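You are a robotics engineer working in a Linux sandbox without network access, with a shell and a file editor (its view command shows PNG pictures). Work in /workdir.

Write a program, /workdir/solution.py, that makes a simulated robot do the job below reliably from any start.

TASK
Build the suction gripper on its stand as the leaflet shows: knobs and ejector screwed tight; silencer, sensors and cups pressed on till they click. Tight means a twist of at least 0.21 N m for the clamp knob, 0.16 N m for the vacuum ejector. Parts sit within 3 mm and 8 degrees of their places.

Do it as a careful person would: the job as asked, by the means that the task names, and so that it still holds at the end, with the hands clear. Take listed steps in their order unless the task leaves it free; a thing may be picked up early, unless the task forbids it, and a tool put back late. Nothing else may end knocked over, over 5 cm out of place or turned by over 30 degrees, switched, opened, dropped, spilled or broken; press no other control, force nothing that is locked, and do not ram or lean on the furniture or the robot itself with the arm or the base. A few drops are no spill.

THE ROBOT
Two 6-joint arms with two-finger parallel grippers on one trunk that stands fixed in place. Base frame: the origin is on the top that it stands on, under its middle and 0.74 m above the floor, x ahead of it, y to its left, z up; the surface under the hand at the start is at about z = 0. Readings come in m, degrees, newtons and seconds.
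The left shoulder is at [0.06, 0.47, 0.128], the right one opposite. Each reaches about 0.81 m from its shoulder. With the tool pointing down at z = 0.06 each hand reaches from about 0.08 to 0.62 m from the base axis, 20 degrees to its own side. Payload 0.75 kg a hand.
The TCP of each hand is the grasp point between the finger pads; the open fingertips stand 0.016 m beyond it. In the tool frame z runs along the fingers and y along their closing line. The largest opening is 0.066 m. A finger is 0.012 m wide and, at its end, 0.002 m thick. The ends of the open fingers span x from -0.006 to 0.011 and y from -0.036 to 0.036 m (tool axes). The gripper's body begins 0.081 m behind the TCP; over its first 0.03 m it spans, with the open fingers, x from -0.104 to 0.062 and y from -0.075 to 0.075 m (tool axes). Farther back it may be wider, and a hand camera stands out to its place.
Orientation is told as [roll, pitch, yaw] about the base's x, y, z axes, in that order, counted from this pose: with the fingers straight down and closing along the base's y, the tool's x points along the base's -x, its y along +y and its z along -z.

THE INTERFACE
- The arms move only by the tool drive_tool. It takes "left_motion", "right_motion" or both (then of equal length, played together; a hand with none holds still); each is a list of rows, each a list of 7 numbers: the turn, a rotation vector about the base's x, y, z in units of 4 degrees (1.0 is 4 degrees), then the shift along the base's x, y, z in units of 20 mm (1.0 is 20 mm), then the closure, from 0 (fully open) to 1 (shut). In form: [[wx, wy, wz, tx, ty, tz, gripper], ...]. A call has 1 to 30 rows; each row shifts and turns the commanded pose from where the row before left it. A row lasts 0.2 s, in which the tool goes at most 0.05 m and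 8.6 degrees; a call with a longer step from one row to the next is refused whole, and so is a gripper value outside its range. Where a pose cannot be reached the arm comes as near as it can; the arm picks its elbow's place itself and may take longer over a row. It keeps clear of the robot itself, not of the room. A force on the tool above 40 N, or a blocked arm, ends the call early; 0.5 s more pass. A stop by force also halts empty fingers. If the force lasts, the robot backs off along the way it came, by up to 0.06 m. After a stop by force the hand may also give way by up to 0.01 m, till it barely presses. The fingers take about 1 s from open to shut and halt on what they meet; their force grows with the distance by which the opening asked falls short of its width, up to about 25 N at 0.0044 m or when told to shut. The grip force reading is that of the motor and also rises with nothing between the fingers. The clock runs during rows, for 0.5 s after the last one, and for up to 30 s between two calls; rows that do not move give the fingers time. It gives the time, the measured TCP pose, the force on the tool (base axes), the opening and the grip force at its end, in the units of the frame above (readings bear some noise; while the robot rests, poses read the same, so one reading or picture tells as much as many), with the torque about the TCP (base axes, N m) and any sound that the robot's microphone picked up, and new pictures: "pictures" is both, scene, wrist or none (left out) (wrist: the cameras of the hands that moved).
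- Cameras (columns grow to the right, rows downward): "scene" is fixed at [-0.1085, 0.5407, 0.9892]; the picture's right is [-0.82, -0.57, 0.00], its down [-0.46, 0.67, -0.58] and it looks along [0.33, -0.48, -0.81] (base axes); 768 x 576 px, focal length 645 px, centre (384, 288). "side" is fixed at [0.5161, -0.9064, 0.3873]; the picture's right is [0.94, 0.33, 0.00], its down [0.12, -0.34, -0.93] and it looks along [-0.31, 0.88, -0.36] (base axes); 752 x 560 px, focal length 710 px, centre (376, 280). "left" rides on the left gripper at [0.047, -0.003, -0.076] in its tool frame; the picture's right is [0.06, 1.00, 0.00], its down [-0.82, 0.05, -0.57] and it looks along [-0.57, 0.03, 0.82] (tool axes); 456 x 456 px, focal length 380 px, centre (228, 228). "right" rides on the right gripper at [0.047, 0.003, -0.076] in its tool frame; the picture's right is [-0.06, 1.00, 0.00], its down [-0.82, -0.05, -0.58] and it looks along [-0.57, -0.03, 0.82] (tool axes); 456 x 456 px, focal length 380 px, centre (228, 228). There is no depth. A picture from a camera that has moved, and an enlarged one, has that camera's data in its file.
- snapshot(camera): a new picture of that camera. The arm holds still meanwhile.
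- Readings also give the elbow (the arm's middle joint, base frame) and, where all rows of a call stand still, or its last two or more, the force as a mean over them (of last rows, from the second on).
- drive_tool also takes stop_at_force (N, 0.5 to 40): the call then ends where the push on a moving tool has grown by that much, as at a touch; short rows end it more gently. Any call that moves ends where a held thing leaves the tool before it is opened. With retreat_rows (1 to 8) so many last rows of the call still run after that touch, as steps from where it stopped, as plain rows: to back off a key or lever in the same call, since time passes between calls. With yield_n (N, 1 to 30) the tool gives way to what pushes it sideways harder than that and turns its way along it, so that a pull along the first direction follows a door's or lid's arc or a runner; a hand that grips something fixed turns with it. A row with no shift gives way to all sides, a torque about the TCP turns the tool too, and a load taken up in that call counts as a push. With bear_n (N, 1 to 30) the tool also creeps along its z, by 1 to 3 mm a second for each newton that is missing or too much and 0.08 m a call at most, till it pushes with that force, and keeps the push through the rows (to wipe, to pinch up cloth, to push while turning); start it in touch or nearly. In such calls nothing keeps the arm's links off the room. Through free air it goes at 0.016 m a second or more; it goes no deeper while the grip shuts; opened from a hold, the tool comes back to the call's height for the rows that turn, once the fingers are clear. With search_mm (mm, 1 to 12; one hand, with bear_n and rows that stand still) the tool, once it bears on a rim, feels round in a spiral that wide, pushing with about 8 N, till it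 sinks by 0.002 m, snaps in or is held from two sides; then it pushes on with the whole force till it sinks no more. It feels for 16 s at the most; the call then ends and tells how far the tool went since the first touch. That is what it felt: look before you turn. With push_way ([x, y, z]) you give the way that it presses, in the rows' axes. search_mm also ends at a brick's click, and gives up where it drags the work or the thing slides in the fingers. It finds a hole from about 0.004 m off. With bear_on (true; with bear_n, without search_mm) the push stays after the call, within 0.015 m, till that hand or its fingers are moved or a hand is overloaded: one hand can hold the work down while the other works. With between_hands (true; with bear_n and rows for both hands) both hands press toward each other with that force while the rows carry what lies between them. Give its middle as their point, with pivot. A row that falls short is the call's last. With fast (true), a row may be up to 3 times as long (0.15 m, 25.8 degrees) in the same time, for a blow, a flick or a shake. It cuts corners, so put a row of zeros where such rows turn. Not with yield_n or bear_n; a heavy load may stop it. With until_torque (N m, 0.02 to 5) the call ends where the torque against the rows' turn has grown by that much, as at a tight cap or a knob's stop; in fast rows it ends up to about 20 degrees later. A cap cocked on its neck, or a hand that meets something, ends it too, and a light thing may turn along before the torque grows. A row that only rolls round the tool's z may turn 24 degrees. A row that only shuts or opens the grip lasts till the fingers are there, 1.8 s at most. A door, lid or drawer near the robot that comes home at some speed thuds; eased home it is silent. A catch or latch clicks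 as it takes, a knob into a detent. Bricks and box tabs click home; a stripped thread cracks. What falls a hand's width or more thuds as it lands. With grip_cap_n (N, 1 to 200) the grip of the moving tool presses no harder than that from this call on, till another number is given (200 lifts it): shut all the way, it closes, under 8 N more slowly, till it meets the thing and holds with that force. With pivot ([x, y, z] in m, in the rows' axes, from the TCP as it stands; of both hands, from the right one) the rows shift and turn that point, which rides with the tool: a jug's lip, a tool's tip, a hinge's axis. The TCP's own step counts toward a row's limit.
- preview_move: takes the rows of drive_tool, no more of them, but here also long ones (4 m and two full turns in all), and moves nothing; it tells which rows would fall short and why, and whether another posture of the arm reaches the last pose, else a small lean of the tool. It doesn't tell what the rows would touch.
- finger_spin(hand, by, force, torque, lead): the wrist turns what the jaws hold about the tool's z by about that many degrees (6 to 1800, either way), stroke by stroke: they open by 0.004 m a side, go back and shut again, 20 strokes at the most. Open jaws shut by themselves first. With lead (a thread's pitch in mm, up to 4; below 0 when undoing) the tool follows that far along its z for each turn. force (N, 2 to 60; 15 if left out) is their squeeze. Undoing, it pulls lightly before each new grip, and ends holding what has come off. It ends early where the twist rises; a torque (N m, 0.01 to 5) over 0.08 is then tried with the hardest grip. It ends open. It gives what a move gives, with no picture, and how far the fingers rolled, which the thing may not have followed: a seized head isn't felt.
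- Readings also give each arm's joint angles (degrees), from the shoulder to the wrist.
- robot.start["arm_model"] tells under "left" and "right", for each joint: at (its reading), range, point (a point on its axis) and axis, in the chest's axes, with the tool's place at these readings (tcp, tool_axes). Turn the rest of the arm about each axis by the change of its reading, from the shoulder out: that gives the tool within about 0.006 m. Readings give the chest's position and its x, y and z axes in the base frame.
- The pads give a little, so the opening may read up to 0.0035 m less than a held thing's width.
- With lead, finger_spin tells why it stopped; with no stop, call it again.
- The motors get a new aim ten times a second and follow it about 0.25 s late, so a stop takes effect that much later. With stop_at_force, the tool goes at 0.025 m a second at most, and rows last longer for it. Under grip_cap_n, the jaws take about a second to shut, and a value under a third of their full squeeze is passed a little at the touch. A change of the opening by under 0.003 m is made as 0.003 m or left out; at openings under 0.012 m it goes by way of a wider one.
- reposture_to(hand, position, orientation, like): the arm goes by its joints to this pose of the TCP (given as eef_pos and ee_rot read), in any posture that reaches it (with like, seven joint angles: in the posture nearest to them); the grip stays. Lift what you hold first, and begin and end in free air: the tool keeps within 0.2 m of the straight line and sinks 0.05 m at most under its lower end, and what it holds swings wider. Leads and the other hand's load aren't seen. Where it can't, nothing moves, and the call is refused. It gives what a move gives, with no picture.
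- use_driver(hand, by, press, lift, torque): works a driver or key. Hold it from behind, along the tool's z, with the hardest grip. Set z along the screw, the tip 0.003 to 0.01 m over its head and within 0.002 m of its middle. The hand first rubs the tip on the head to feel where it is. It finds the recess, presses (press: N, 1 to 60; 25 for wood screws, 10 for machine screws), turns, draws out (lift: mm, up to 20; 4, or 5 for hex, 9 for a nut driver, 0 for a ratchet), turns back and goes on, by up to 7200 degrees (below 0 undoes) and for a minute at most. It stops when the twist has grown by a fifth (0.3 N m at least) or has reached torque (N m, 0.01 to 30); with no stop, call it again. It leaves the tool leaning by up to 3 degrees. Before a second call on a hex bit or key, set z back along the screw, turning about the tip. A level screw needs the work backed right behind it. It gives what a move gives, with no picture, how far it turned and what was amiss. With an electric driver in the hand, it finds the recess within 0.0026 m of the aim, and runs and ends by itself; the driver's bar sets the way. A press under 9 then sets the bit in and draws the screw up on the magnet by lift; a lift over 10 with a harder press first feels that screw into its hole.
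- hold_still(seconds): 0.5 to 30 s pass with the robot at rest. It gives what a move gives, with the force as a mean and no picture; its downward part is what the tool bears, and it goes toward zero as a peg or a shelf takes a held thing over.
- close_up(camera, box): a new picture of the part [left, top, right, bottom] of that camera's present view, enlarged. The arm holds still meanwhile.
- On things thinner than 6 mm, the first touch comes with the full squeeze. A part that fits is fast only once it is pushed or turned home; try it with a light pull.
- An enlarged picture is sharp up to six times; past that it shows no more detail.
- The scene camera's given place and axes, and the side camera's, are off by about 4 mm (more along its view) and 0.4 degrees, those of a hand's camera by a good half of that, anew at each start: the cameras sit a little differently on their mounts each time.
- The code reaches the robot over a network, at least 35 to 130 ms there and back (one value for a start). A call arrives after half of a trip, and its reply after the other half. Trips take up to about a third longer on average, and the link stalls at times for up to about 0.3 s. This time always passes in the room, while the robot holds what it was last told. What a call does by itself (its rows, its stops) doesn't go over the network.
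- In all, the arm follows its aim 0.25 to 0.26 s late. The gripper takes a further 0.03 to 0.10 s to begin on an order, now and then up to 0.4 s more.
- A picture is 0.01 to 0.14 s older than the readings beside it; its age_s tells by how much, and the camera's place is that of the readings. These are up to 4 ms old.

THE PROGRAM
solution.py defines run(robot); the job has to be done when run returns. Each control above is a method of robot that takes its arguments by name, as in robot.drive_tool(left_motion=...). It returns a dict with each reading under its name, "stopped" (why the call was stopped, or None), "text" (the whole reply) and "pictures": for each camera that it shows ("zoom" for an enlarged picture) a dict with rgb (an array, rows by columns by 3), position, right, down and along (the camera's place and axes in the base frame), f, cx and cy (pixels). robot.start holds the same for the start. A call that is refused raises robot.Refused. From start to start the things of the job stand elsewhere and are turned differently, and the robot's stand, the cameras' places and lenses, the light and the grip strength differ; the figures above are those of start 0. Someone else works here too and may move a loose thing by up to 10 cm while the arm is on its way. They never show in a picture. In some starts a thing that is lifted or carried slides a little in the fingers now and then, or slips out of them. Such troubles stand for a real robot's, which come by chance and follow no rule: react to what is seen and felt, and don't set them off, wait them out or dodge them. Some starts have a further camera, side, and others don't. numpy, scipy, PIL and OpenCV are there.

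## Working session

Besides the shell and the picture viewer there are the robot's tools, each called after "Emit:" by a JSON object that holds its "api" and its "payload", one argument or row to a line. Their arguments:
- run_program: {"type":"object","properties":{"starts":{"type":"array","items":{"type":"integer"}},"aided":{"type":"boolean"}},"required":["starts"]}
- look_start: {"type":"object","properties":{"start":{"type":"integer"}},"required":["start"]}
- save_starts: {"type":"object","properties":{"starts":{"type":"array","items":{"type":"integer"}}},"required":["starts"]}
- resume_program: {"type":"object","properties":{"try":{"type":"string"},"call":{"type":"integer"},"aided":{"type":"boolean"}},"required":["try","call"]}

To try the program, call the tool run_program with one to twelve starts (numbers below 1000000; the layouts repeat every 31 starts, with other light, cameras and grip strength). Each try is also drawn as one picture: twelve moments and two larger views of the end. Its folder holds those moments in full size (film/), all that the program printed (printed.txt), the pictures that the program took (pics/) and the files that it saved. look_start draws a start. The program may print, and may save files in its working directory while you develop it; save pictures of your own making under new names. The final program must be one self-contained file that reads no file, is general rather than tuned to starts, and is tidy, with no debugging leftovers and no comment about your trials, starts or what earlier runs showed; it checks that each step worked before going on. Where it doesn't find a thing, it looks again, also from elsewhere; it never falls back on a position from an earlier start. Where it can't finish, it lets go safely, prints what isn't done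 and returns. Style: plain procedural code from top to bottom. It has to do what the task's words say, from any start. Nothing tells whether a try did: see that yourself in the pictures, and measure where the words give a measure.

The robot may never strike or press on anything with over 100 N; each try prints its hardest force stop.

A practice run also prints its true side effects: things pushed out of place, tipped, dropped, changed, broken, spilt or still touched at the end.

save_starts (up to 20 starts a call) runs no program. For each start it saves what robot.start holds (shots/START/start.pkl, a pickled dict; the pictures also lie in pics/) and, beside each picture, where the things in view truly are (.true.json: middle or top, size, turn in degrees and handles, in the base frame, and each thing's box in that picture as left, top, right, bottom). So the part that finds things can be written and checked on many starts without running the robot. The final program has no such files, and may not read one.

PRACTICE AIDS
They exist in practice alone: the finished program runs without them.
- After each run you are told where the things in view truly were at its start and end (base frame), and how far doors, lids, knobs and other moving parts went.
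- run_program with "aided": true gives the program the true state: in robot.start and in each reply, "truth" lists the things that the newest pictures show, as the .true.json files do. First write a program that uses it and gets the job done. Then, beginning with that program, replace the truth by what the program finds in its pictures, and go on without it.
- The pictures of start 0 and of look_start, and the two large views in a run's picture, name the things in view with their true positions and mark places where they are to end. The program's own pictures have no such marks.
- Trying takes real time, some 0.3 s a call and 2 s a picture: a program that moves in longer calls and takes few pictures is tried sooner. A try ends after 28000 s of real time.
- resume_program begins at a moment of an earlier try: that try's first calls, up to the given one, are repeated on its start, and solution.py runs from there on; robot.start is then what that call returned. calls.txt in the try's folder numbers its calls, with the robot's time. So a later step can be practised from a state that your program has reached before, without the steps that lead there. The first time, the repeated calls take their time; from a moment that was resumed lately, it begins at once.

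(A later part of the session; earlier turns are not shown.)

```bash
cd /workdir && cat src/m_seat.py src/n_main.py dev/hook.py dev/full.py dev/build.sh
```

```text
# ---------------------------------------------------------------- putting parts on their seats

PITCH = {"knob": 1.15 * MM, "ejector": 1.35 * MM}
TIGHT = {"knob": 0.21, "ejector": 0.16}
# To what height over its place a held part is lowered, and from what height on it counts as down (mm).
SINK = {"spine": (0, 2.5), "cross arm": (1, 4.5), "knob": (5, 10), "ejector": (4, 8.5), "silencer": (0, 3.5),
        "sensor": (0, 4), "spring": (1.5, 24), "cup": (0, 3.5)}


def spin_on(seat, T):
    """How far a pose is turned about a seat's axis."""
    local = inv(seat) @ T
    return np.arctan2(local[1, 0] - local[0, 1], local[0, 0] + local[1, 1])


def carrier_of(step):
    """The shape and the pose of what a step's part goes on."""
    carrier = STEPS[step][1]
    if carrier is None:
        return STAND, S["stand"]
    return KINDS[S["built"][carrier]["kind"]]["model"], S["built"][carrier]["T"]


def sight_carrier(views, step):
    """Measure what a step's part goes on. Gives the seat's pose."""
    (model, T), seat = carrier_of(step), seat_pose(step)
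    things = [thing for thing in in_the_way(views, model, T) if thing[1] is not T]
    prior = belief(seat[:3, 3], (1.5, 1.5, 0.5), (0.3, 0.3, 1.0))
    starts = [T] + [guess for _, guess in slide(views[0], model, T, 10, things)]
    rough = max((fit(views[:1], model, start, prior, things, mean=T) for start in starts), key=lambda f: f[1])[0]
    found, agree, count, _ = fit(views, model, rough, prior, things, (5, 3, 2, 1.5, 1.5), T)
    note('seat', agree, count, ((found @ inv(T) @ seat)[:3, 3] - seat[:3, 3]) * 1000, rotvec(found @ inv(T)) / DEG)
    if agree < 0.45 or count < 25:
        return seat
    if agree > 0.6 and STEPS[step][1] is not None:
        S["built"][STEPS[step][1]]["T"] = pose((*found[:2, 3], T[2, 3]), rot_z(spin_on(pose(), found)))
    return found @ inv(T) @ seat


def sight_seat(view, side, step):
    """Measure the held part and its seat in the same pictures. Gives the seat's pose."""
    part, seat = S["held"][side], seat_pose(step)
    K = KINDS[part["kind"]]
    views = [view]
    if not K["spins"]:
        views.append(zoom(view, np.vstack([apply(part["T"], K["skin"]), apply(seat, K["skin"] * [1, 1, 0.4])])))
    feel(views, side)
    return sight_carrier(views, step)


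def aligned(kind, seat, T):
    """The pose on a seat that is nearest to a part's pose."""
    spin = spin_on(seat, T)
    return seat @ pose(R=rot_z(np.round(spin / np.pi) * np.pi if KINDS[kind]["spins"] else spin))


def over_seat(side, seat, height):
    """The tool's pose that holds its part so high over a seat."""
    part = S["held"][side]
    return shifted(aligned(part["kind"], seat, part["T"]), height * seat[:3, 2]) @ inv(part["in_hand"])


def off_seat(part, seat):
    """How far a part is beside and above a seat."""
    x, y, z = apply(inv(seat), part["T"][:3, 3])
    return np.hypot(x, y), z


def bring_over(side, step):
    """Carry the held part to just over its seat and line it up. Gives the seat's pose."""
    part = S["held"][side]
    kind, entry = part["kind"], KINDS[part["kind"]]["entry"]
    put = best_put(room(), side, kind, part["in_hand"], turned(kind, seat_pose(step)), entry + 0.025)
    if not put:
        raise RuntimeError("the %s does not lie right in the hand" % kind)
    seat = sight_seat(view_from(side, shifted(put[1] @ inv(part["in_hand"]), (entry + 0.025) * EZ)), side, step)
    straight(side, over_seat(side, seat, entry + 0.012), 0.006)
    seat = sight_seat(view_after(side, line(side, S["at"][side], over_seat(side, seat, entry + 0.006), 0.003)), side, step)
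    for height in (0.0035, 0.002, 0.0015, 0.0015):
        straight(side, over_seat(side, seat, entry + height), 0.003)
        beside, above = off_seat(part, seat)
        note('at', height * 1000, apply(inv(seat), part["T"][:3, 3]) * 1000, tilt_of(inv(seat) @ part["T"]) / DEG)
        if beside < 0.7 * MM and above < entry + 0.004:
            break
    return seat


def lower(side, seat):
    """Lower the held part along its seat's axis in short steps, till it is down or something bears it."""
    part = S["held"][side]
    entry, lowest_height = KINDS[part["kind"]]["entry"], SINK[part["kind"]][0] * MM
    first = entry - 0.003
    for height in np.linspace(first, lowest_height, 2 + int((first - lowest_height) / 0.008)):
        beside, above = off_seat(part, seat)
        if above > height:
            down = shifted(S["at"][side], (height - above) * seat[:3, 2])
            straight(side, down if beside < 0.7 * MM else over_seat(side, seat, height), 0.003)
            note('lower', height * 1000, apply(inv(seat), part["T"][:3, 3]) * 1000, np.array(S["reply"][side + "_force"]))
            if bearing(side) > 9 and off_seat(part, seat)[1] > height + 0.0012:
                return


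def slip_on(side, step):
    """Get the held part onto its seat, feeling round if it catches. Gives the seat's pose."""
    part = S["held"][side]
    kind, entry = part["kind"], KINDS[part["kind"]]["entry"]
    down = SINK[kind][1] * MM
    caught = entry - 0.0035 if kind != "spring" else down
    for attempt in range(4):
        part["seated"] = part["seated"] and off_seat(part, seat_pose(step))[1] < caught
        if not part["seated"] and (attempt or step in S["built"]):
            S["built"].pop(step, None)
            follow(side, way_up(side, 0.018))
        seat = sight_seat(snap(side), side, step) if part["seated"] else bring_over(side, step)
        lower(side, seat)
        above = off_seat(part, seat)[1]
        if above > down and kind != "spring" and (attempt or above < caught):
            feel_round(side, -seat[:3, 2])
        seat = sight_seat(snap(side), side, step)
        beside, above = off_seat(part, seat)
        note('seen', beside * 1000, above * 1000, tilt_of(inv(seat) @ part["T"]) / DEG)
        if above < caught and beside < 0.003 and tilt_of(part["T"]) < 15 * DEG:
            part["seated"], S["built"][step] = True, part
            return seat
    follow(side, way_up(side, 0.018))
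    raise RuntimeError("the %s does not go on its seat" % kind)


def screw(side, seat):
    """Turn the held part down its thread, stroke by stroke; the last turn is a slow one. True once it is tight."""
    part = S["held"][side]
    kind, height, snug = part["kind"], off_seat(part, seat)[1], False
    for _ in range(13):
        if not snug:
            by, snug = roll(side, 162 * DEG - S["q"][side][5], until_torque=0.12)
            snug = snug or twist(side) > 0.17
            height = max(height - PITCH[kind] * by / (2 * np.pi), 0)
            note('roll', by / DEG, height * 1000, apply(inv(seat), part["T"][:3, 3]) * 1000, opening(side) * 1000, twist(side))
        grip(side, KINDS[kind]["width"] + 0.014)
        roll(side, -60 * DEG * ((S["q"][side][5] + 162 * DEG) // (60 * DEG)))
        note('back', apply(inv(seat), part["T"][:3, 3]) * 1000)
        settle(side, over_seat(side, seat, height), 1.2 * MM, tries=3)
        grip(side, 0)
        if snug:
            by, stopped = roll(side, 30 * DEG, 1.5 * DEG, until_torque=1.4 * TIGHT[kind])
            note('tighten', by / DEG, stopped, opening(side) * 1000, twist(side))
            if stopped or twist(side) > TIGHT[kind] + 0.04:
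                return True
            snug = twist(side) > 0.12
    return False


def put_on(side, step):
    """Put the held part on its seat, screw it tight if it has a thread, and let go. Gives the view after that."""
    part = S["held"][side]
    snaps = S["snaps"]
    seat = slip_on(side, step)
    part["fast"] = screw(side, seat) if part["kind"] in SCREWED else S["snaps"] > snaps
    return let_go(side, release_width(side))


# ---------------------------------------------------------------- checking and pressing home

def measure(view, step):
    """Fit a built-in part to a view. True if it is seen on its seat, False if it is missing, None if it is hidden."""
    part = S["built"][step]
    kind, K = part["kind"], KINDS[part["kind"]]
    seat = aligned(kind, seat_pose(step), part["T"])
    others = in_the_way([view], K["model"], seat, [part])
    survey_maps(view)
    whole = dict(view, bench=view["free"] > 0)
    if showing(whole, kind, seat, others)[0] < 0.25:
        return None
    reach_of = np.vstack([apply(shifted(seat, rise * EZ), K["skin"]) for rise in (0, K["entry"] / 2)])
    views = [view] if K["spins"] else [view, zoom(view, reach_of, 20)]
    prior = belief(seat[:3, 3], (1.5, 1.5, 6), 1.5 if K["spins"] else 4)
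    fits = []
    for spin in range(0, 60, 10) if kind == "knob" else (0,):
        mean = seat @ pose(R=rot_z(spin * DEG))
        fits += [(fit(views[:1], K["model"], shifted(mean, rise * EZ), prior, others, mean=mean), rise, mean)
                 for rise in np.arange(0, K["entry"] + 0.002, 0.004)[:3 if kind == "knob" else None]]
    (T, *_), _, mean = max(fits, key=lambda f: f[0][1] - 4 * f[1])
    T, agree = fit(views, K["model"], T, prior, others, (5, 3, 2, 1.5, 1.5), mean)[:2]
    colour = showing(whole, kind, T, others)[1]
    note('measure', kind, agree, colour, apply(inv(seat), T[:3, 3]) * 1000, rotvec(inv(seat) @ T) / DEG)
    if agree < (0.3 if colour > 0.5 and K["colour"] not in PLAIN else 0.5) or colour < 0.15 and agree < 0.65:
        return False
    part["T"] = T if not K["spins"] or seat[:3, 0] @ seat_pose(step)[:3, 0] > 0 else T @ pose(R=rot_z(np.pi))
    return True


def is_there(step, view):
    """Whether a built-in part is on its seat, by the given view or by others from round about."""
    part, side = S["built"][step], S["busy"]
    verdicts = [measure(view, step) if view else None]
    for side, quarter in [(s, k) for s in (side, other_side(side)) for k in (0, 2, 1, 3)]:
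        if verdicts[-1] or verdicts.count(False) >= 3 or part["fast"] and view:
            break
        view = look(side, middle(part), (0.17, 0.21), (90 * quarter + np.array([0, 20, -20])) * DEG, (0.3, 0, 0.55))
        verdicts.append(view and measure(view, step))
    return bool(verdicts[-1]) or part["fast"] or False not in verdicts


def sits(step):
    part, seat = S["built"][step], seat_pose(step)
    beside, above = off_seat(part, seat)
    return above < 0.0025 and beside < 0.0035 and tilt_of(part["T"]) < 6 * DEG


def top_of(part):
    return apply(part["T"], KINDS[part["kind"]]["skin"][:, 2].max() * EZ)


def press_pose(part, width):
    """The handiest way to set the fingertips on a part's top: the hand, its pose and the point of it that touches."""
    space, top, options = room(part), top_of(part), []
    for side in SIDES:
        for lean, across in ((0, 3.8), (12, 9), (-12, -1.4), (25, 9), (-25, -1.4), (38, 9), (-38, -1.4)):
            tip = np.array([across * MM, 0, 0.016])
            for yaw in ALL_ROUND:
                T = tool_pose((0, 0, 0), yaw, lean * DEG)
                T[:3, 3] = top - T[:3, :3] @ tip
                found = hand_cost(space, side, T, [width], top[2] - 0.01, HOVER)
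                if found:
                    swing_by = np.linalg.norm(rotvec(T @ inv(S["at"][side]))) if side == S["busy"] else 3
                    options.append((found[0] + abs(lean) / 8 + 0.25 * swing_by, side, T, tip))
    if not options:
        raise RuntimeError("no hand can press on the %s" % part["kind"])
    return min(options, key=lambda o: o[0])[1:]


def press_home(step):
    """Press a part down with the fingertips till it clicks. Gives the view after that."""
    part, snaps = S["built"][step], S["snaps"]
    width = 0.016 if part["kind"] == "cup" else 0.003
    side, T, tip = press_pose(part, width)
    S["trying"] = side, T.copy()
    view = view_from(side, backed(T, 0.05))
    if measure(view, step) is False:
        return view
    T[:3, 3] = top_of(part) - T[:3, :3] @ tip
    grip(side, width)
    straight(side, shifted(T, 0.012 * EZ))
    settle(side, shifted(T, 0.004 * EZ), 0.9 * MM, tip, 3)
    straight(side, shifted(T, -0.001 * EZ), 0.003)
    note('touch', side, 180 - round(tilt_of(T) / DEG), miss(side, T, tip) * 1000, np.array(S["reply"][side + "_force"]))
    press(side, tip, -EZ, range(12, 50, 4))
    part["fast"] = S["snaps"] > snaps
    if not part["fast"]:
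        S["failed"].append(S["trying"])
    follow(side, way_up(side, 0.015))
    set_opening(side, OPEN)
    return view_after(side, line(side, S["at"][side], backed(T, 0.055)))


def take_again(step):
    """Take hold of a part that is on its seat. Gives the hand."""
    part = S["built"][step]
    plan = best_way(room(), part["kind"], part["T"], finishes(step))
    if not plan:
        raise RuntimeError("no hand can take the %s again" % part["kind"])
    side, in_hand = plan["side"], plan["in_hand"]
    before = levelled(part["kind"], part["T"])
    S["trying"] = side, before @ inv(in_hand)
    measure(view_from(side, backed(before @ inv(in_hand), 0.05)), step)
    period = np.pi if KINDS[part["kind"]]["spins"] else np.pi / 3 if part["kind"] == "knob" else 1e-3
    part["T"] = part["T"] @ pose(R=rot_z(np.round(spin_on(part["T"], before) / period) * period))
    grip(side, plan["width"])
    if not close_on(side, part, in_hand, plan["width"]):
        raise RuntimeError("the %s could not be taken again" % part["kind"])
    return side


# ---------------------------------------------------------------- the job

def hunt(kind):
    """Look round until a loose part of a kind is known: first where it was lost, then everywhere, ever closer."""
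    for far in (0.3, 0.3, 0.24):
        search(SIDES, lambda: loose(kind), far)
        if loose(kind):
            return
        S["unseen"] = S["open_cells"].copy()
    raise RuntimeError("no %s is to be found" % kind)


def find_hole():
    for part in loose("silencer"):
        if "hole" not in part:
            look_for_hole(part)


def carry_out(plan):
    """Take a plan's part, and set it down if the plan says so. True if it is now in the hand."""
    note('plan', plan["part"]["kind"], plan['side'], round(plan['hold'][0] / DEG), plan['hold'][2], round(plan['cost'], 2), 'spot' in plan and plan['spot'][:3, 3].round(3).tolist())
    if not pick_up(plan):
        return False
    if "spot" in plan:
        set_down(plan["side"], plan["spot"])
    return "spot" not in plan


def clear_site():
    """Move away the parts that lie where the gripper is to be built."""
    for _ in range(14):
        find_hole()
        plans = (plan_to_clear(part) for part in loose() if hemmed_in(part))
        plan = next((plan for plan in plans if plan), None)
        if not plan:
            return
        carry_out(plan)


def fetch(step):
    """Get a step's part into a hand that can build it in. Gives that hand."""
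    kind = STEPS[step][0]
    for _ in range(12):
        find_hole()
        if not loose(kind):
            hunt(kind)
            continue
        plan = plan_for(step)
        if not plan:
            raise RuntimeError("no hand can take the %s" % kind)
        if carry_out(plan):
            return plan["side"]
    raise RuntimeError("the %s could not be picked up" % kind)


def put_aside(side):
    """Lay a held part on a free place of the table."""
    part = S["held"][side]
    kind, space = part["kind"], room(more=still_to_come())
    for spot in free_spots(part, [side])[:60:3]:
        for T in [T for tilt in KINDS[kind]["rests"] for T in lay_downs(kind, spot, tilt)]:
            if distance(space, apply(T, KINDS[kind]["skin"])) > 0.01 and best_put(
                    room(), side, kind, part["in_hand"], alike(kind, T, part["in_hand"])):
                return set_down(side, T)
    raise RuntimeError("there is no place to set the %s down" % kind)


def recover():
    """After a mishap: let go of a part that is on its seat, lay any other down, and get the hand clear."""
    side = S["busy"]
    part = S["held"][side]
    if part and part["seated"]:
        let_go(side, release_width(side))
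    elif part:
        follow(side, way_up(side, 0.035))
        put_aside(side)
    elif arm_gap(room(), side, S["q"][side] + S["offsets"][side], opening(side)) < 0.012:
        let_go(side, max(opening(side), 0.02))


def is_done(step):
    part = S["built"][step]
    if part["kind"] in PRESSED:
        return part["fast"]
    return sits(step) and (part["fast"] or part["kind"] not in SCREWED)


def work_on(step, mends):
    """Do the next thing that a step needs. Gives the view of its part after that."""
    if step == 0 and step not in S["built"]:
        clear_site()
    if step not in S["built"]:
        return put_on(fetch(step), step)
    if STEPS[step][0] in PRESSED and (mends % 3 or sits(step)):
        return press_home(step)
    return put_on(take_again(step), step)


def build(step):
    """Do one step of the leaflet and check it, mending what went wrong. True if it is done for sure."""
    kind, mends, troubled = STEPS[step][0], 0, False
    for _ in range(12):
        try:
            if troubled:
                recover()
                view, troubled = None, False
            else:
                mends += step in S["built"]
                view = work_on(step, mends)
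            if step in S["built"] and not is_there(step, view):
                note('GONE')
                lose(S["built"].pop(step))
                mends = 0
            elif step in S["built"] and (is_done(step) or mends >= (5 if kind in PRESSED else 2)):
                done, part, seat = is_done(step), S["built"][step], seat_pose(step)
                part["T"] = seat @ pose(R=rot_z(spin_on(seat, part["T"])))
                return done
        except RuntimeError as trouble:
            note('TROUBLE', trouble)
            S["failed"].append(S["trying"])
            troubled = True
        checkpoint()
    raise RuntimeError("the %s could not be built in" % kind)

# ---- development hooks (not part of the final program)
import pickle as _pk, os as _os, traceback as _tb
_LOG=open('log.pkl','wb'); _TXT=open('notes.txt','w'); _N=[0]; _call=call
def note(*a):
    print('%4d %6.1f'%(_N[0],S['reply']['clock']),*[np.round(x,2).tolist() if isinstance(x,np.ndarray) else round(float(x),3) if isinstance(x,(float,np.floating)) else x for x in a],file=_TXT,flush=True)
def _state(): return dict({k:v for k,v in S.items() if k not in('robot','reply','views')},last={k:v for k,v in S['reply'].items() if k!='pictures'})
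def call(name,**k):
    r=_call(name,**k); _N[0]+=1
    if 'truth' in r and r['truth']: S['truth']=r['truth']
    _pk.dump(('call',_N[0],name,k,{a:b for a,b in r.items() if a!='pictures'},{s:S['at'][s] for s in SIDES},{s:S['lead'][s].copy() for s in SIDES}),_LOG); _LOG.flush()
    if r.get('stopped'): note('STOPPED',name,r['stopped'])
    for key in r:
        if 'sound' in key or 'heard' in key: note('SOUND',name,key,r[key])
    return r
_hv=hand_view
def hand_view(side,picture,masked=True):
    v=_hv(side,picture,masked); v['n']=_N[0]
    _pk.dump(('view',_N[0],{k:v[k] for k in('T','f','c','side','q','tool','arms')},opening(side),np.array(picture['position']),[{a:b for a,b in p.items()} for p in S['parts']],{k:S[k] for k in('stand','tray','leaflet')}),_LOG); _LOG.flush()
    return v
_follow=follow
def follow(side,path,rest=0,**o):
    r=_follow(side,path,rest,**o)
    _pk.dump(('follow',_N[0],side,np.array(path),S['q'][side]+S['offsets'][side],bool(S['held'][side])),_LOG)
    return r
def checkpoint(): _pk.dump((_state(),_N[0]),open('cp_%d.pkl'%_N[0],'wb')); note('checkpoint')
def restore(robot,path):
    st,n=_pk.load(open(path,'rb')); S.update(st); S['robot']=robot; S['reply']=robot.start if 'left_eef_pos' in robot.start else st['last']; _N[0]=n; S.setdefault("snaps",0)
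def told(r):
    import re
    return ' | '.join(l for l in r['text'].split('\n') if not re.match(r'(left_|right_|chest|clock|truth)',l))[:600]
def go(steps):
    import resource
    bad=[]
    for step in steps:
        checkpoint(); note('=== STEP',step,STEPS[step][0],'cpu',time.process_time(),'MB',resource.getrusage(0).ru_maxrss//1024)
        try:
            if not build(step): note('UNSURE',step); bad.append((step,'unsure'))
        except RuntimeError:
            note('FAILED',_tb.format_exc()[-300:]); checkpoint(); bad.append((step,'failed'))
            if step<3 or any(S['held'].values()) or len(bad)>2: break
    for side in SIDES: park(side)
    note('END',bad); print('END',bad,'snaps',S['snaps'])
ONLY=[0,1,2,7,9,13,8,11,15]
def run(robot):
  try:
    begin(robot)
    first_look()
    for p in S['parts']: note('part',p['kind'],middle(p)*1000,tilt_of(p['T'])/DEG,p['merit'])
    go(ONLY or range(len(STEPS)))
  except Exception: note(_tb.format_exc()); checkpoint()
#!/bin/bash
cd /workdir; cat src/[a-y]_*.py dev/hook.py "$@" > solution.py; python3 -m py_compile solution.py && date
python3 dev/names.py
```

```bash
cd /workdir && for s in 4 6 8 12; do echo "== start $s"; awk '/=== STEP 7/{f=1} /=== STEP 9/{f=0} f' runs/018_start$s/notes.txt | grep -E "plan|feel|seat |seen|TROUBLE| at |lower|GONE" | cut -c1-125 | head -34; done
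```

```text
== start 4
 141  276.1 plan sensor right 60 0.005 4.38 False
 150  292.9 feel sensor agree 0.793 shift [-0.33, -0.11, 0.09] turn [0.17, 0.57, 0.21]
 153  302.6 feel sensor agree 0.859 shift [0.13, -0.01, -0.35] turn [-0.03, 0.05, -0.06]
 153  302.6 seat 0.766 68 [0.42, -0.26, 0.04] [0.0, -0.05, 0.05]
 156  305.4 feel sensor agree 0.918 shift [-0.02, 0.01, 0.0] turn [-0.02, -0.06, -0.03]
 156  305.4 seat 0.839 55 [-0.25, -0.02, 0.01] [0.04, -0.05, 0.12]
 157  306.4 at 3.5 [0.43, -0.09, 13.93] 0.101
 158  307.4 lower 8.0 [1.66, -0.6, 10.58] [-0.4, 0.9, 2.3]
 159  308.6 lower 4.0 [-0.5, 0.61, 5.35] [0.6, 0.6, 2.7]
 160  309.7 lower 0.0 [-0.23, 0.17, 1.3] [-0.7, 1.7, 3.3]
 162  309.7 feel sensor agree 0.825 shift [0.02, 0.0, 0.02] turn [-0.02, 0.02, -0.04]
 162  309.7 seat 0.909 65 [0.34, -0.21, -0.01] [-0.01, -0.02, 0.11]
 162  309.7 seen 0.64 1.322 0.276
== start 6
 155  315.3 plan sensor right 45 0.005 2.83 False
 158  327.7 plan sensor left 52 0.005 3.99 False
 168  346.9 feel sensor agree 0.803 shift [0.55, -0.06, 0.22] turn [-0.31, -0.22, -0.41]
 169  349.1 TROUBLE the sensor slipped out of the hand
 171  353.8 plan sensor right -90 0.005 11.03 [0.417, -0.117, 0.008]
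 174  364.1 plan sensor right 45 0.005 2.85 False
 176  368.1 plan sensor right -90 0.005 11.04 [0.417, -0.117, 0.008]
 178  372.6 plan sensor right 45 0.005 2.85 False
 180  376.6 plan sensor right -90 0.005 11.04 [0.417, -0.117, 0.008]
 182  381.2 plan sensor right 45 0.005 2.84 False
 184  385.2 plan sensor right -90 0.005 11.04 [0.417, -0.117, 0.008]
 186  389.8 plan sensor right 45 0.005 2.86 False
 188  393.8 plan sensor right -90 0.005 11.04 [0.417, -0.117, 0.008]
 190  398.3 plan sensor right 45 0.005 2.85 False
 192  402.3 plan sensor right -90 0.005 11.04 [0.417, -0.117, 0.008]
 194  406.7 plan sensor right 45 0.005 2.85 False
 196  410.6 TROUBLE the sensor could not be picked up
 196  410.6 plan sensor right -90 0.005 11.03 [0.417, -0.117, 0.008]
 198  415.0 plan sensor right 60 0.005 3.4 False
 200  418.2 plan sensor right -90 0.005 11.03 [0.417, -0.117, 0.008]
 202  421.9 plan sensor right 60 0.005 3.4 False
 211  432.9 feel sensor agree 0.798 shift [0.14, -0.06, -0.37] turn [-0.09, 0.05, -0.17]
 213  438.8 feel sensor agree 0.767 shift [0.27, 0.03, -0.37] turn [-0.0, 0.29, 0.0]
 213  438.8 seat 0.806 69 [-0.56, 0.34, 0.15] [0.01, -0.0, 0.02]
 216  441.4 feel sensor agree 0.838 shift [-0.03, -0.0, 0.02] turn [0.0, -0.09, 0.0]
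 216  441.4 seat 0.848 77 [0.06, -0.13, 0.12] [0.02, -0.02, -0.02]
 217  442.3 at 3.5 [0.27, 0.14, 15.85] 0.102
 218  443.1 at 2.0 [0.42, 0.58, 13.45] 0.06
 219  443.9 at 1.5 [0.03, -0.3, 10.01] 0.256
 220  444.6 lower 8.0 [0.13, -0.14, 6.73] [4.1, 4.9, 1.0]
 221  445.4 lower 4.0 [0.05, 0.0, 5.1] [2.9, 3.7, 2.2]
 222  446.3 lower 0.0 [0.22, 0.0, 2.37] [2.9, 2.7, 2.2]
 224  446.3 feel sensor agree 0.736 shift [0.04, 0.02, -0.07] turn [-0.02, 0.01, -0.03]
 224  446.3 seat 0.855 57 [-0.09, 0.28, 0.08] [0.01, -0.03, 0.05]
== start 8
 138  258.6 plan sensor right 52 0.005 4.51 False
 147  271.2 feel sensor agree 0.742 shift [0.12, -0.11, -0.14] turn [0.13, 0.15, 0.15]
 150  280.4 feel sensor agree 0.911 shift [0.07, -0.09, -0.36] turn [0.01, 0.12, 0.01]
 150  280.4 seat 0.778 59 [-0.16, -1.04, -0.0] [0.01, -0.02, -0.09]
 153  283.1 feel sensor agree 0.94 shift [0.03, 0.09, 0.04] turn [0.0, -0.02, 0.01]
 153  283.1 seat 0.82 62 [-0.08, 0.01, 0.42] [0.22, -0.04, 0.05]
 154  284.2 at 3.5 [-1.28, 1.68, 14.31] 0.163
 155  285.1 at 2.0 [-0.43, -0.42, 11.76] 0.259
 156  286.1 lower 8.0 [0.48, 0.26, 10.34] [-0.6, 0.8, 3.0]
 157  287.2 lower 4.0 [-0.11, 0.84, 4.65] [-0.1, 2.7, 2.2]
 158  288.2 lower 0.0 [-0.12, 0.57, 1.39] [-0.8, 1.4, 2.9]
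 160  288.2 feel sensor agree 0.889 shift [0.0, -0.01, 0.03] turn [0.02, 0.02, 0.03]
 160  288.2 seat 0.891 92 [0.23, 0.35, 0.09] [0.29, 0.09, -0.05]
 160  288.2 seen 0.41 1.71 0.193
== start 12
 138  241.9 plan sensor right 45 0.005 2.8 False
 149  258.4 feel sensor agree 0.656 shift [-0.15, -0.06, 0.11] turn [-0.39, -0.42, -0.41]
 152  268.1 feel sensor agree 0.901 shift [0.33, -0.0, -0.57] turn [0.08, 0.32, 0.08]
 152  268.1 seat 0.841 166 [0.37, 0.61, 0.09] [-0.09, -0.05, -0.21]
 155  271.0 feel sensor agree 0.901 shift [-0.07, 0.01, 0.05] turn [0.0, -0.03, 0.0]
 155  271.0 seat 0.762 152 [-0.19, -0.08, 0.09] [-0.1, -0.03, -0.02]
 156  271.9 at 3.5 [0.82, -0.71, 12.36] 0.31
 157  272.7 at 2.0 [0.19, -0.67, 9.52] 0.276
 158  273.5 lower 8.0 [0.35, -0.47, 9.1] [1.4, 7.8, 3.2]
 159  274.5 lower 4.0 [0.47, -0.53, 9.05] [-1.3, -2.5, 5.5]
 160  275.9 lower 0.0 [0.96, 0.32, 8.94] [-2.0, 3.7, 14.6]
 162  275.9 feel sensor agree 0.829 shift [0.15, 0.03, -0.13] turn [-0.55, 0.01, -0.54]
 162  275.9 seat 0.808 140 [0.3, 0.15, 0.16] [-0.01, -0.0, -0.04]
 162  275.9 seen 0.501 9.059 0.656
 165  278.1 feel sensor agree 0.926 shift [-0.01, -0.03, -0.0] turn [0.02, -0.01, 0.01]
 165  278.1 seat 0.778 174 [-0.13, 0.15, 0.08] [-0.05, -0.05, 0.07]
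 168  280.7 feel sensor agree 0.919 shift [-0.0, 0.01, -0.01] turn [0.01, -0.02, 0.01]
 168  280.7 seat 0.814 149 [-0.03, -0.24, 0.14] [-0.04, -0.01, -0.03]
 169  281.9 at 3.5 [0.28, -0.91, 12.5] 0.177
 170  282.7 at 2.0 [0.65, 1.04, 16.32] 0.108
 171  283.9 at 1.5 [0.18, -0.72, 9.9] 0.07
 172  284.6 at 1.5 [0.19, -0.05, 14.02] 0.126
 173  285.8 lower 8.0 [0.84, 0.7, 10.0] [0.4, 1.3, 3.8]
 174  287.1 lower 4.0 [0.79, -0.1, 9.32] [-1.2, -9.6, 6.7]
 175  288.5 lower 0.0 [0.96, 0.1, 9.1] [-3.5, -9.7, 13.2]
 178  291.4 feel sensor agree 0.77 shift [0.08, -0.01, -0.07] turn [-0.07, 0.12, -0.07]
 178  291.4 seat 0.81 132 [-0.02, 0.02, 0.13] [0.02, -0.02, 0.11]
 178  291.4 seen 0.43 0.624 0.307
```

```bash
cd /workdir && cat dev/seat1.py dev/show.py dev/runlog.py dev/cp.py dev/ex1.py dev/n.sh; ls runs/018_start12 | head -20; du -sh runs; df -h /workdir | tail -1
```

```text
from runlog import *
import sys
def setup(run,v):
    cps=sorted(int(f.split('_')[-1][:-4]) for f in glob.glob(run+'/cp_*.pkl'))
    st=pickle.load(open(run+'/cp_%d.pkl'%[c for c in cps if c<=v['n']][-1],'rb'))[0]; S.update(st); S['parts']=v['parts']
if __name__=='__main__':
  for run in sys.argv[1:]:
    run='runs/'+run; V=run_views(run)
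    steps=[(int(l.split()[0]),int(l.split()[4])) for l in open(run+'/notes.txt') if '=== STEP' in l]
    seats=[int(l.split()[0]) for l in open(run+'/notes.txt') if ' seat ' in l[:20]]
    for n in seats:
        step=[s for c,s in steps if c<n][-1]
        if step<9: continue
        vs=[v for v in V if v['n'] in (n-1,n)]
        if len(vs)<2: continue
        setup(run,vs[0]); views=[full(v) for v in vs]
        T=S['built'][STEPS[step][1]]['T']; seat=seat_pose(step); out=[]
        things=[t for t in in_the_way(views,KINDS['cross arm']['model'],T) if abs(t[1]-T).max()>1e-6]
        for phase in (np.pi/6,0,None):
            model=shape(block("blue", 0, 12, 73, 13) + [("ring", 0, 0, 12, 4.45)]
              + [i for x in (-58, 58) for i in lathe("steel", [(16, 4.95), (41.9, 4.95), (43, 3.85)], x)
              + lathe("brass", [(43, 3.5), (49.7, 3.5), (51, 2.35)], x) + [("cone", x, 0, 12, 16, 8.2, 8.2, "steel")]
              + ([] if phase is None else star(12, 9.4, 0, 6, x, phase) + star(16, 9.4, 0, 6, x, phase))])
            prior=belief(seat[:3,3],(1.5,1.5,.5),(.3,.3,1.))
            starts=[T]+[s for _,s in slide(views[0],model,T,10,things)]
            rough,a0=max((fit(views[:1],model,s,prior,things,mean=T) for s in starts),key=lambda f:f[1])[:2]
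            f,a,c,_=fit(views,model,rough,prior,things,reaches=(5,3,2,1.5,1.5),mean=T)
            out.append('%.2f %.2f %s'%(a0,a,(((f@inv(T)@seat)[:3,3]-seat[:3,3])*1000).round(1)))
        print(n,step,' | '.join(out))
from runlog import *
import sys
def overlay(run,n,scale=2):
    out=[]; V=run_views(run)
    for i,v in enumerate(V):
        if v['n'] in n:
            w=full(v); parts=v['parts']
            items=[(STAND,v['fx']['stand'],(0,255,255))]+[(KINDS[p['kind']]['model'],p['T'],(255,0,255)) for p in parts]
            im=draw(w,items,scale); cv2.putText(im,'%d'%v['n'],(4,20),0,.7,(0,255,0),2); out.append(im)
    return out
if __name__=='__main__':
    ims=overlay(sys.argv[1],list(map(int,sys.argv[3:])),float(sys.argv[2])); c=int(1900//ims[0].shape[1])
    c=min(c,len(ims)); ims+=[0*ims[0]]*(-len(ims)%c); cv2.imwrite('tmp/a.png',np.vstack([np.hstack(ims[i:i+c]) for i in range(0,len(ims),c)]))
from util import *
for _f in sorted(glob.glob('/workdir/src/[a-y]_*.py')): exec(open(_f).read())
def entries(run):
    out=[]
    with open(run+'/log.pkl','rb') as f:
        while True:
            try: out.append(pickle.load(f))
            except Exception: break
    return out
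def pic_index(run):
    out=[]
    for j in sorted(glob.glob(run+'/pics/*.json')):
        if j.endswith('.true.json'): continue
        p=json.load(open(j)); out.append((j[:-5]+'.png',np.array(p['position']),p['f'],p['cx'],p['cy']))
    return out
def run_views(run,cp=None):
    """views of a run, lazily loaded; with cp: camera poses from that checkpoint's calibration"""
    idx=pic_index(run); out=[]; used=set()
    st=pickle.load(open(cp,'rb'))[0] if cp else None
    for e in entries(run):
        if e[0]!='view': continue
        _,n,v,op,pos,parts,fx=e
        c=[i for i in idx if abs(i[2]-v['f'])<.01 and abs(i[3]-.5-v['c'][0])<.01 and abs(i[4]-.5-v['c'][1])<.01 and np.linalg.norm(i[1]-pos)<2e-4 and i[0] not in used]
        if not c: continue
        used.add(c[0][0]); v=dict(v,n=n,file=c[0][0],opening=op,parts=parts,fx=fx)
        if st: v['tool']=forward(v['side'],v['q']+st['offsets'][v['side']]); v['T']=v['tool']@st['mount'][v['side']]
        out.append(v)
    return out
def full(v):
    rgb=cv2.imread(v['file'])[:,:,::-1].copy(); tone,grain=tone_of(rgb)
    w=dict(v,rgb=rgb,tone=tone,grain=grain,free=np.ones(tone.shape[:2],np.uint8))
    for s in PAIR:
        corners=project(w,apply(v['tool'],finger_corners(v['opening'],s)))[0]
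        hull=cv2.convexHull(np.clip(corners,-20000,20000).round().astype(np.int32))
        cv2.fillConvexPoly(w['free'],hull,0); cv2.polylines(w['free'],[hull],True,0,3+int(v['f']/130))
    return w
def draw(view,items,scale=2,others=()):
    im=cv2.resize(view['rgb'][:,:,::-1],None,fx=scale,fy=scale,interpolation=cv2.INTER_CUBIC)
    for m,T,col in items:
        P,_=seen_edges(view,m,T,others,gap=4)
        if len(P):
            for u in (project(view,apply(T,P))[0]+.5)*scale-.5: cv2.circle(im,(int(round(u[0])),int(round(u[1]))),1 if scale>.9 else 0,col,-1)
    return im
from runlog import *
import sys
def note(*a): pass
def load(path):
    st,n=pickle.load(open(path,'rb')); S.clear(); S.update(st); S['reply']=st['last']; return n
def show(p): return p and '%s%+d/%d%s(%.1f)'%(p['side'][0],round(p['hold'][0]/DEG),p['hold'][2]*1000,'>%d,%d,t%d'%(*(p['spot'][:2,3]*100),tilt_of(p['spot'])/DEG) if 'spot' in p else '',p['cost'])
def parts():
    for p in S['parts']: print(p['kind'],(middle(p)*1000).round(),round(tilt_of(p['T'])/DEG),round(p['merit'],2),p['seated'])
from seat1 import *
def note(*a): print(*a)
run='../runs/'+sys.argv[1]; V=run_views(run)
for n in map(int,sys.argv[2:]):
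    v0,v1=[[v for v in V if v['n']==k][0] for k in (n-1,n)]
    setup(run,v0); a,b=full(v0),full(v1); h=halved(b); survey_maps(a); survey_maps(h)
    for name,w,vv in (('plain',a,v0),('half',h,v1)):
        S['parts']=vv['parts']
        part=min([p for p in S['parts'] if not p['seated']],key=lambda p:np.linalg.norm(project(b,middle(p))[0]-228))
        kind=part['kind']; others=in_the_way([w],KINDS[kind]['model'],part['T'],[part])
        for p in (judge(w,kind,part['T'],others),identify_anew(w,part,6)):
            print(n,name,kind,(middle(p)*1000).round(),'merit %.2f evid %.1f'%(p['merit'],p['evidence']),np.round(showing(w,kind,p['T'],others),2),'brass',np.round(showing(w,kind,p['T'],others,'brass'),2),'out %.2f'%standing_out(w,kind,p['T']),np.round(fit([w],KINDS[kind]['model'],p['T'],lying_belief(kind,p['T']),others)[1:3],2))
#!/bin/bash
# brief notes of a run
grep -v -E "^ *[0-9]+ +[0-9.]+ (feel|seat|at|back|closer|grasp|checkpoint|roll|STOPPED drive_tool stopped in row [0-9]+ .[a-z]+ hand.: (it sank|the torque))" /workdir/runs/$1/notes.txt | sed -E 's/(left|right) joints allow[^|]*\|//; s/the (left|right) tool went since the first touch/went/; s/stopped in row 2 \((left|right) hand\): //' | cut -c1-${2:-170}
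calls.txt
cp_100.pkl
cp_138.pkl
cp_181.pkl
cp_194.pkl
cp_23.pkl
cp_262.pkl
cp_269.pkl
cp_300.pkl
cp_318.pkl
cp_334.pkl
cp_362.pkl
cp_378.pkl
cp_453.pkl
cp_512.pkl
cp_550.pkl
cp_607.pkl
cp_609.pkl
cp_647.pkl
cp_672.pkl
1.6G	runs
/dev/vda        252G  3.2G   78G   4% /
```

```bash
cd /workdir && python3 dev/show.py runs/018_start12 1.35 155 162 168 178 && awk '/=== STEP 8/{f=1} /=== STEP 11/{f=0} f' runs/018_start12/notes.txt | grep -E "plan|feel|seen|TROUBLE| at |lower|GONE" | cut -c1-125 | head -50
```

```text
 378  512.4 plan sensor right 45 0.005 2.86 False
 388  529.9 feel sensor agree 0.793 shift [0.32, -0.08, 0.05] turn [0.2, -0.39, 0.19]
 390  535.9 feel sensor agree 0.907 shift [0.23, 0.03, -0.3] turn [0.03, 0.43, 0.03]
 393  538.6 feel sensor agree 0.865 shift [0.01, 0.0, -0.0] turn [-0.02, 0.02, -0.02]
 394  539.8 at 3.5 [-0.06, 1.16, 14.04] 0.192
 395  540.6 at 2.0 [-0.54, -0.55, 8.64] 0.318
 396  541.5 at 1.5 [-0.44, -0.75, 8.64] 0.318
 397  542.5 at 1.5 [-0.05, -0.71, 10.64] 0.044
 398  543.3 lower 8.0 [0.55, -0.02, 10.43] [0.2, 1.5, -0.5]
 399  544.5 lower 4.0 [0.86, 0.99, 10.3] [-1.3, 2.8, 8.2]
 400  545.9 lower 0.0 [1.02, 1.02, 10.22] [-1.8, 1.0, 15.2]
 402  545.9 feel sensor agree 0.775 shift [0.03, 0.01, -0.03] turn [-0.26, -0.03, -0.26]
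 402  545.9 seen 1.326 10.23 0.807
 405  548.1 feel sensor agree 0.929 shift [0.07, -0.01, -0.07] turn [-0.02, -0.03, -0.02]
 408  550.9 feel sensor agree 0.881 shift [-0.12, 0.02, 0.12] turn [-0.02, 0.0, -0.01]
 409  551.9 at 3.5 [0.71, -1.27, 12.25] 0.405
 410  552.6 at 2.0 [-0.19, -1.34, 11.63] 0.391
 411  553.6 at 1.5 [-0.09, -0.22, 11.41] 0.191
 412  554.6 lower 8.0 [-0.03, 0.86, 10.67] [-0.1, -1.2, 1.3]
 413  555.8 lower 4.0 [0.4, 0.12, 9.15] [0.1, 0.6, 7.8]
 414  557.2 lower 0.0 [1.0, 0.66, 8.99] [-4.2, -2.4, 15.7]
 417  561.0 feel sensor agree 0.458 shift [2.59, -0.16, 1.87] turn [-0.05, 15.0, -0.06]
 417  561.0 seen 14.165 2.827 15.677
 420  568.4 feel sensor agree 0.41 shift [-0.34, 0.0, 0.45] turn [-0.18, 0.01, -0.1]
 423  570.9 feel sensor agree 0.763 shift [-0.05, 0.38, 0.39] turn [-1.01, 0.45, -0.36]
 424  571.9 at 3.5 [1.55, -0.61, 14.98] 0.363
 425  572.7 at 2.0 [0.65, 0.79, 13.6] 0.35
 426  573.5 at 1.5 [-1.03, 0.3, 11.49] 0.256
 427  574.4 at 1.5 [-1.9, -0.44, 11.86] 0.549
 428  575.3 lower 8.0 [-0.88, -0.17, 9.43] [3.9, 3.3, 6.1]
 429  576.3 lower 4.0 [-0.84, 0.12, 9.33] [0.7, 0.5, 13.3]
 432  590.0 feel sensor agree 0.731 shift [1.48, 0.49, 0.41] turn [-1.17, 8.87, -0.23]
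 432  590.0 seen 4.335 0.176 9.203
 435  594.7 feel sensor agree 0.718 shift [-0.14, -0.0, 0.15] turn [-0.57, -0.59, -0.22]
 438  597.7 feel sensor agree 0.72 shift [-0.21, 0.04, 0.58] turn [-0.02, 0.0, 0.02]
 439  598.7 at 3.5 [-2.68, -0.75, 11.64] 0.718
 440  599.5 at 2.0 [-0.83, 0.07, 11.13] 0.282
 441  600.2 at 1.5 [0.43, -0.05, 10.91] 0.226
 442  601.0 lower 8.0 [0.43, -0.25, 5.61] [4.5, 8.5, 0.8]
 443  601.8 lower 4.0 [0.78, 0.42, 5.07] [4.2, 8.3, 1.8]
 444  602.8 lower 0.0 [0.82, -0.23, 3.87] [2.5, 4.7, 0.9]
 446  602.8 feel sensor agree 0.705 shift [-0.08, 0.1, 0.27] turn [-0.02, -0.01, 0.06]
 446  602.8 seen 0.842 3.62 0.118
 453  614.8 GONE
 454  617.0 plan sensor right 90 0.005 10.02 [0.213, -0.047, 0.008]
 462  630.5 feel sensor agree 0.77 shift [-0.3, -0.06, 0.42] turn [0.01, -0.49, -0.78]
 463  633.5 feel sensor agree 0.801 shift [0.04, -0.02, -0.14] turn [0.0, -0.16, 0.06]
 468  639.4 plan sensor right 52 0.005 3.07 False
 470  642.7 plan sensor left 52 0.005 4.03 False
 475  661.6 plan sensor right 52 0.005 3.06 False
```

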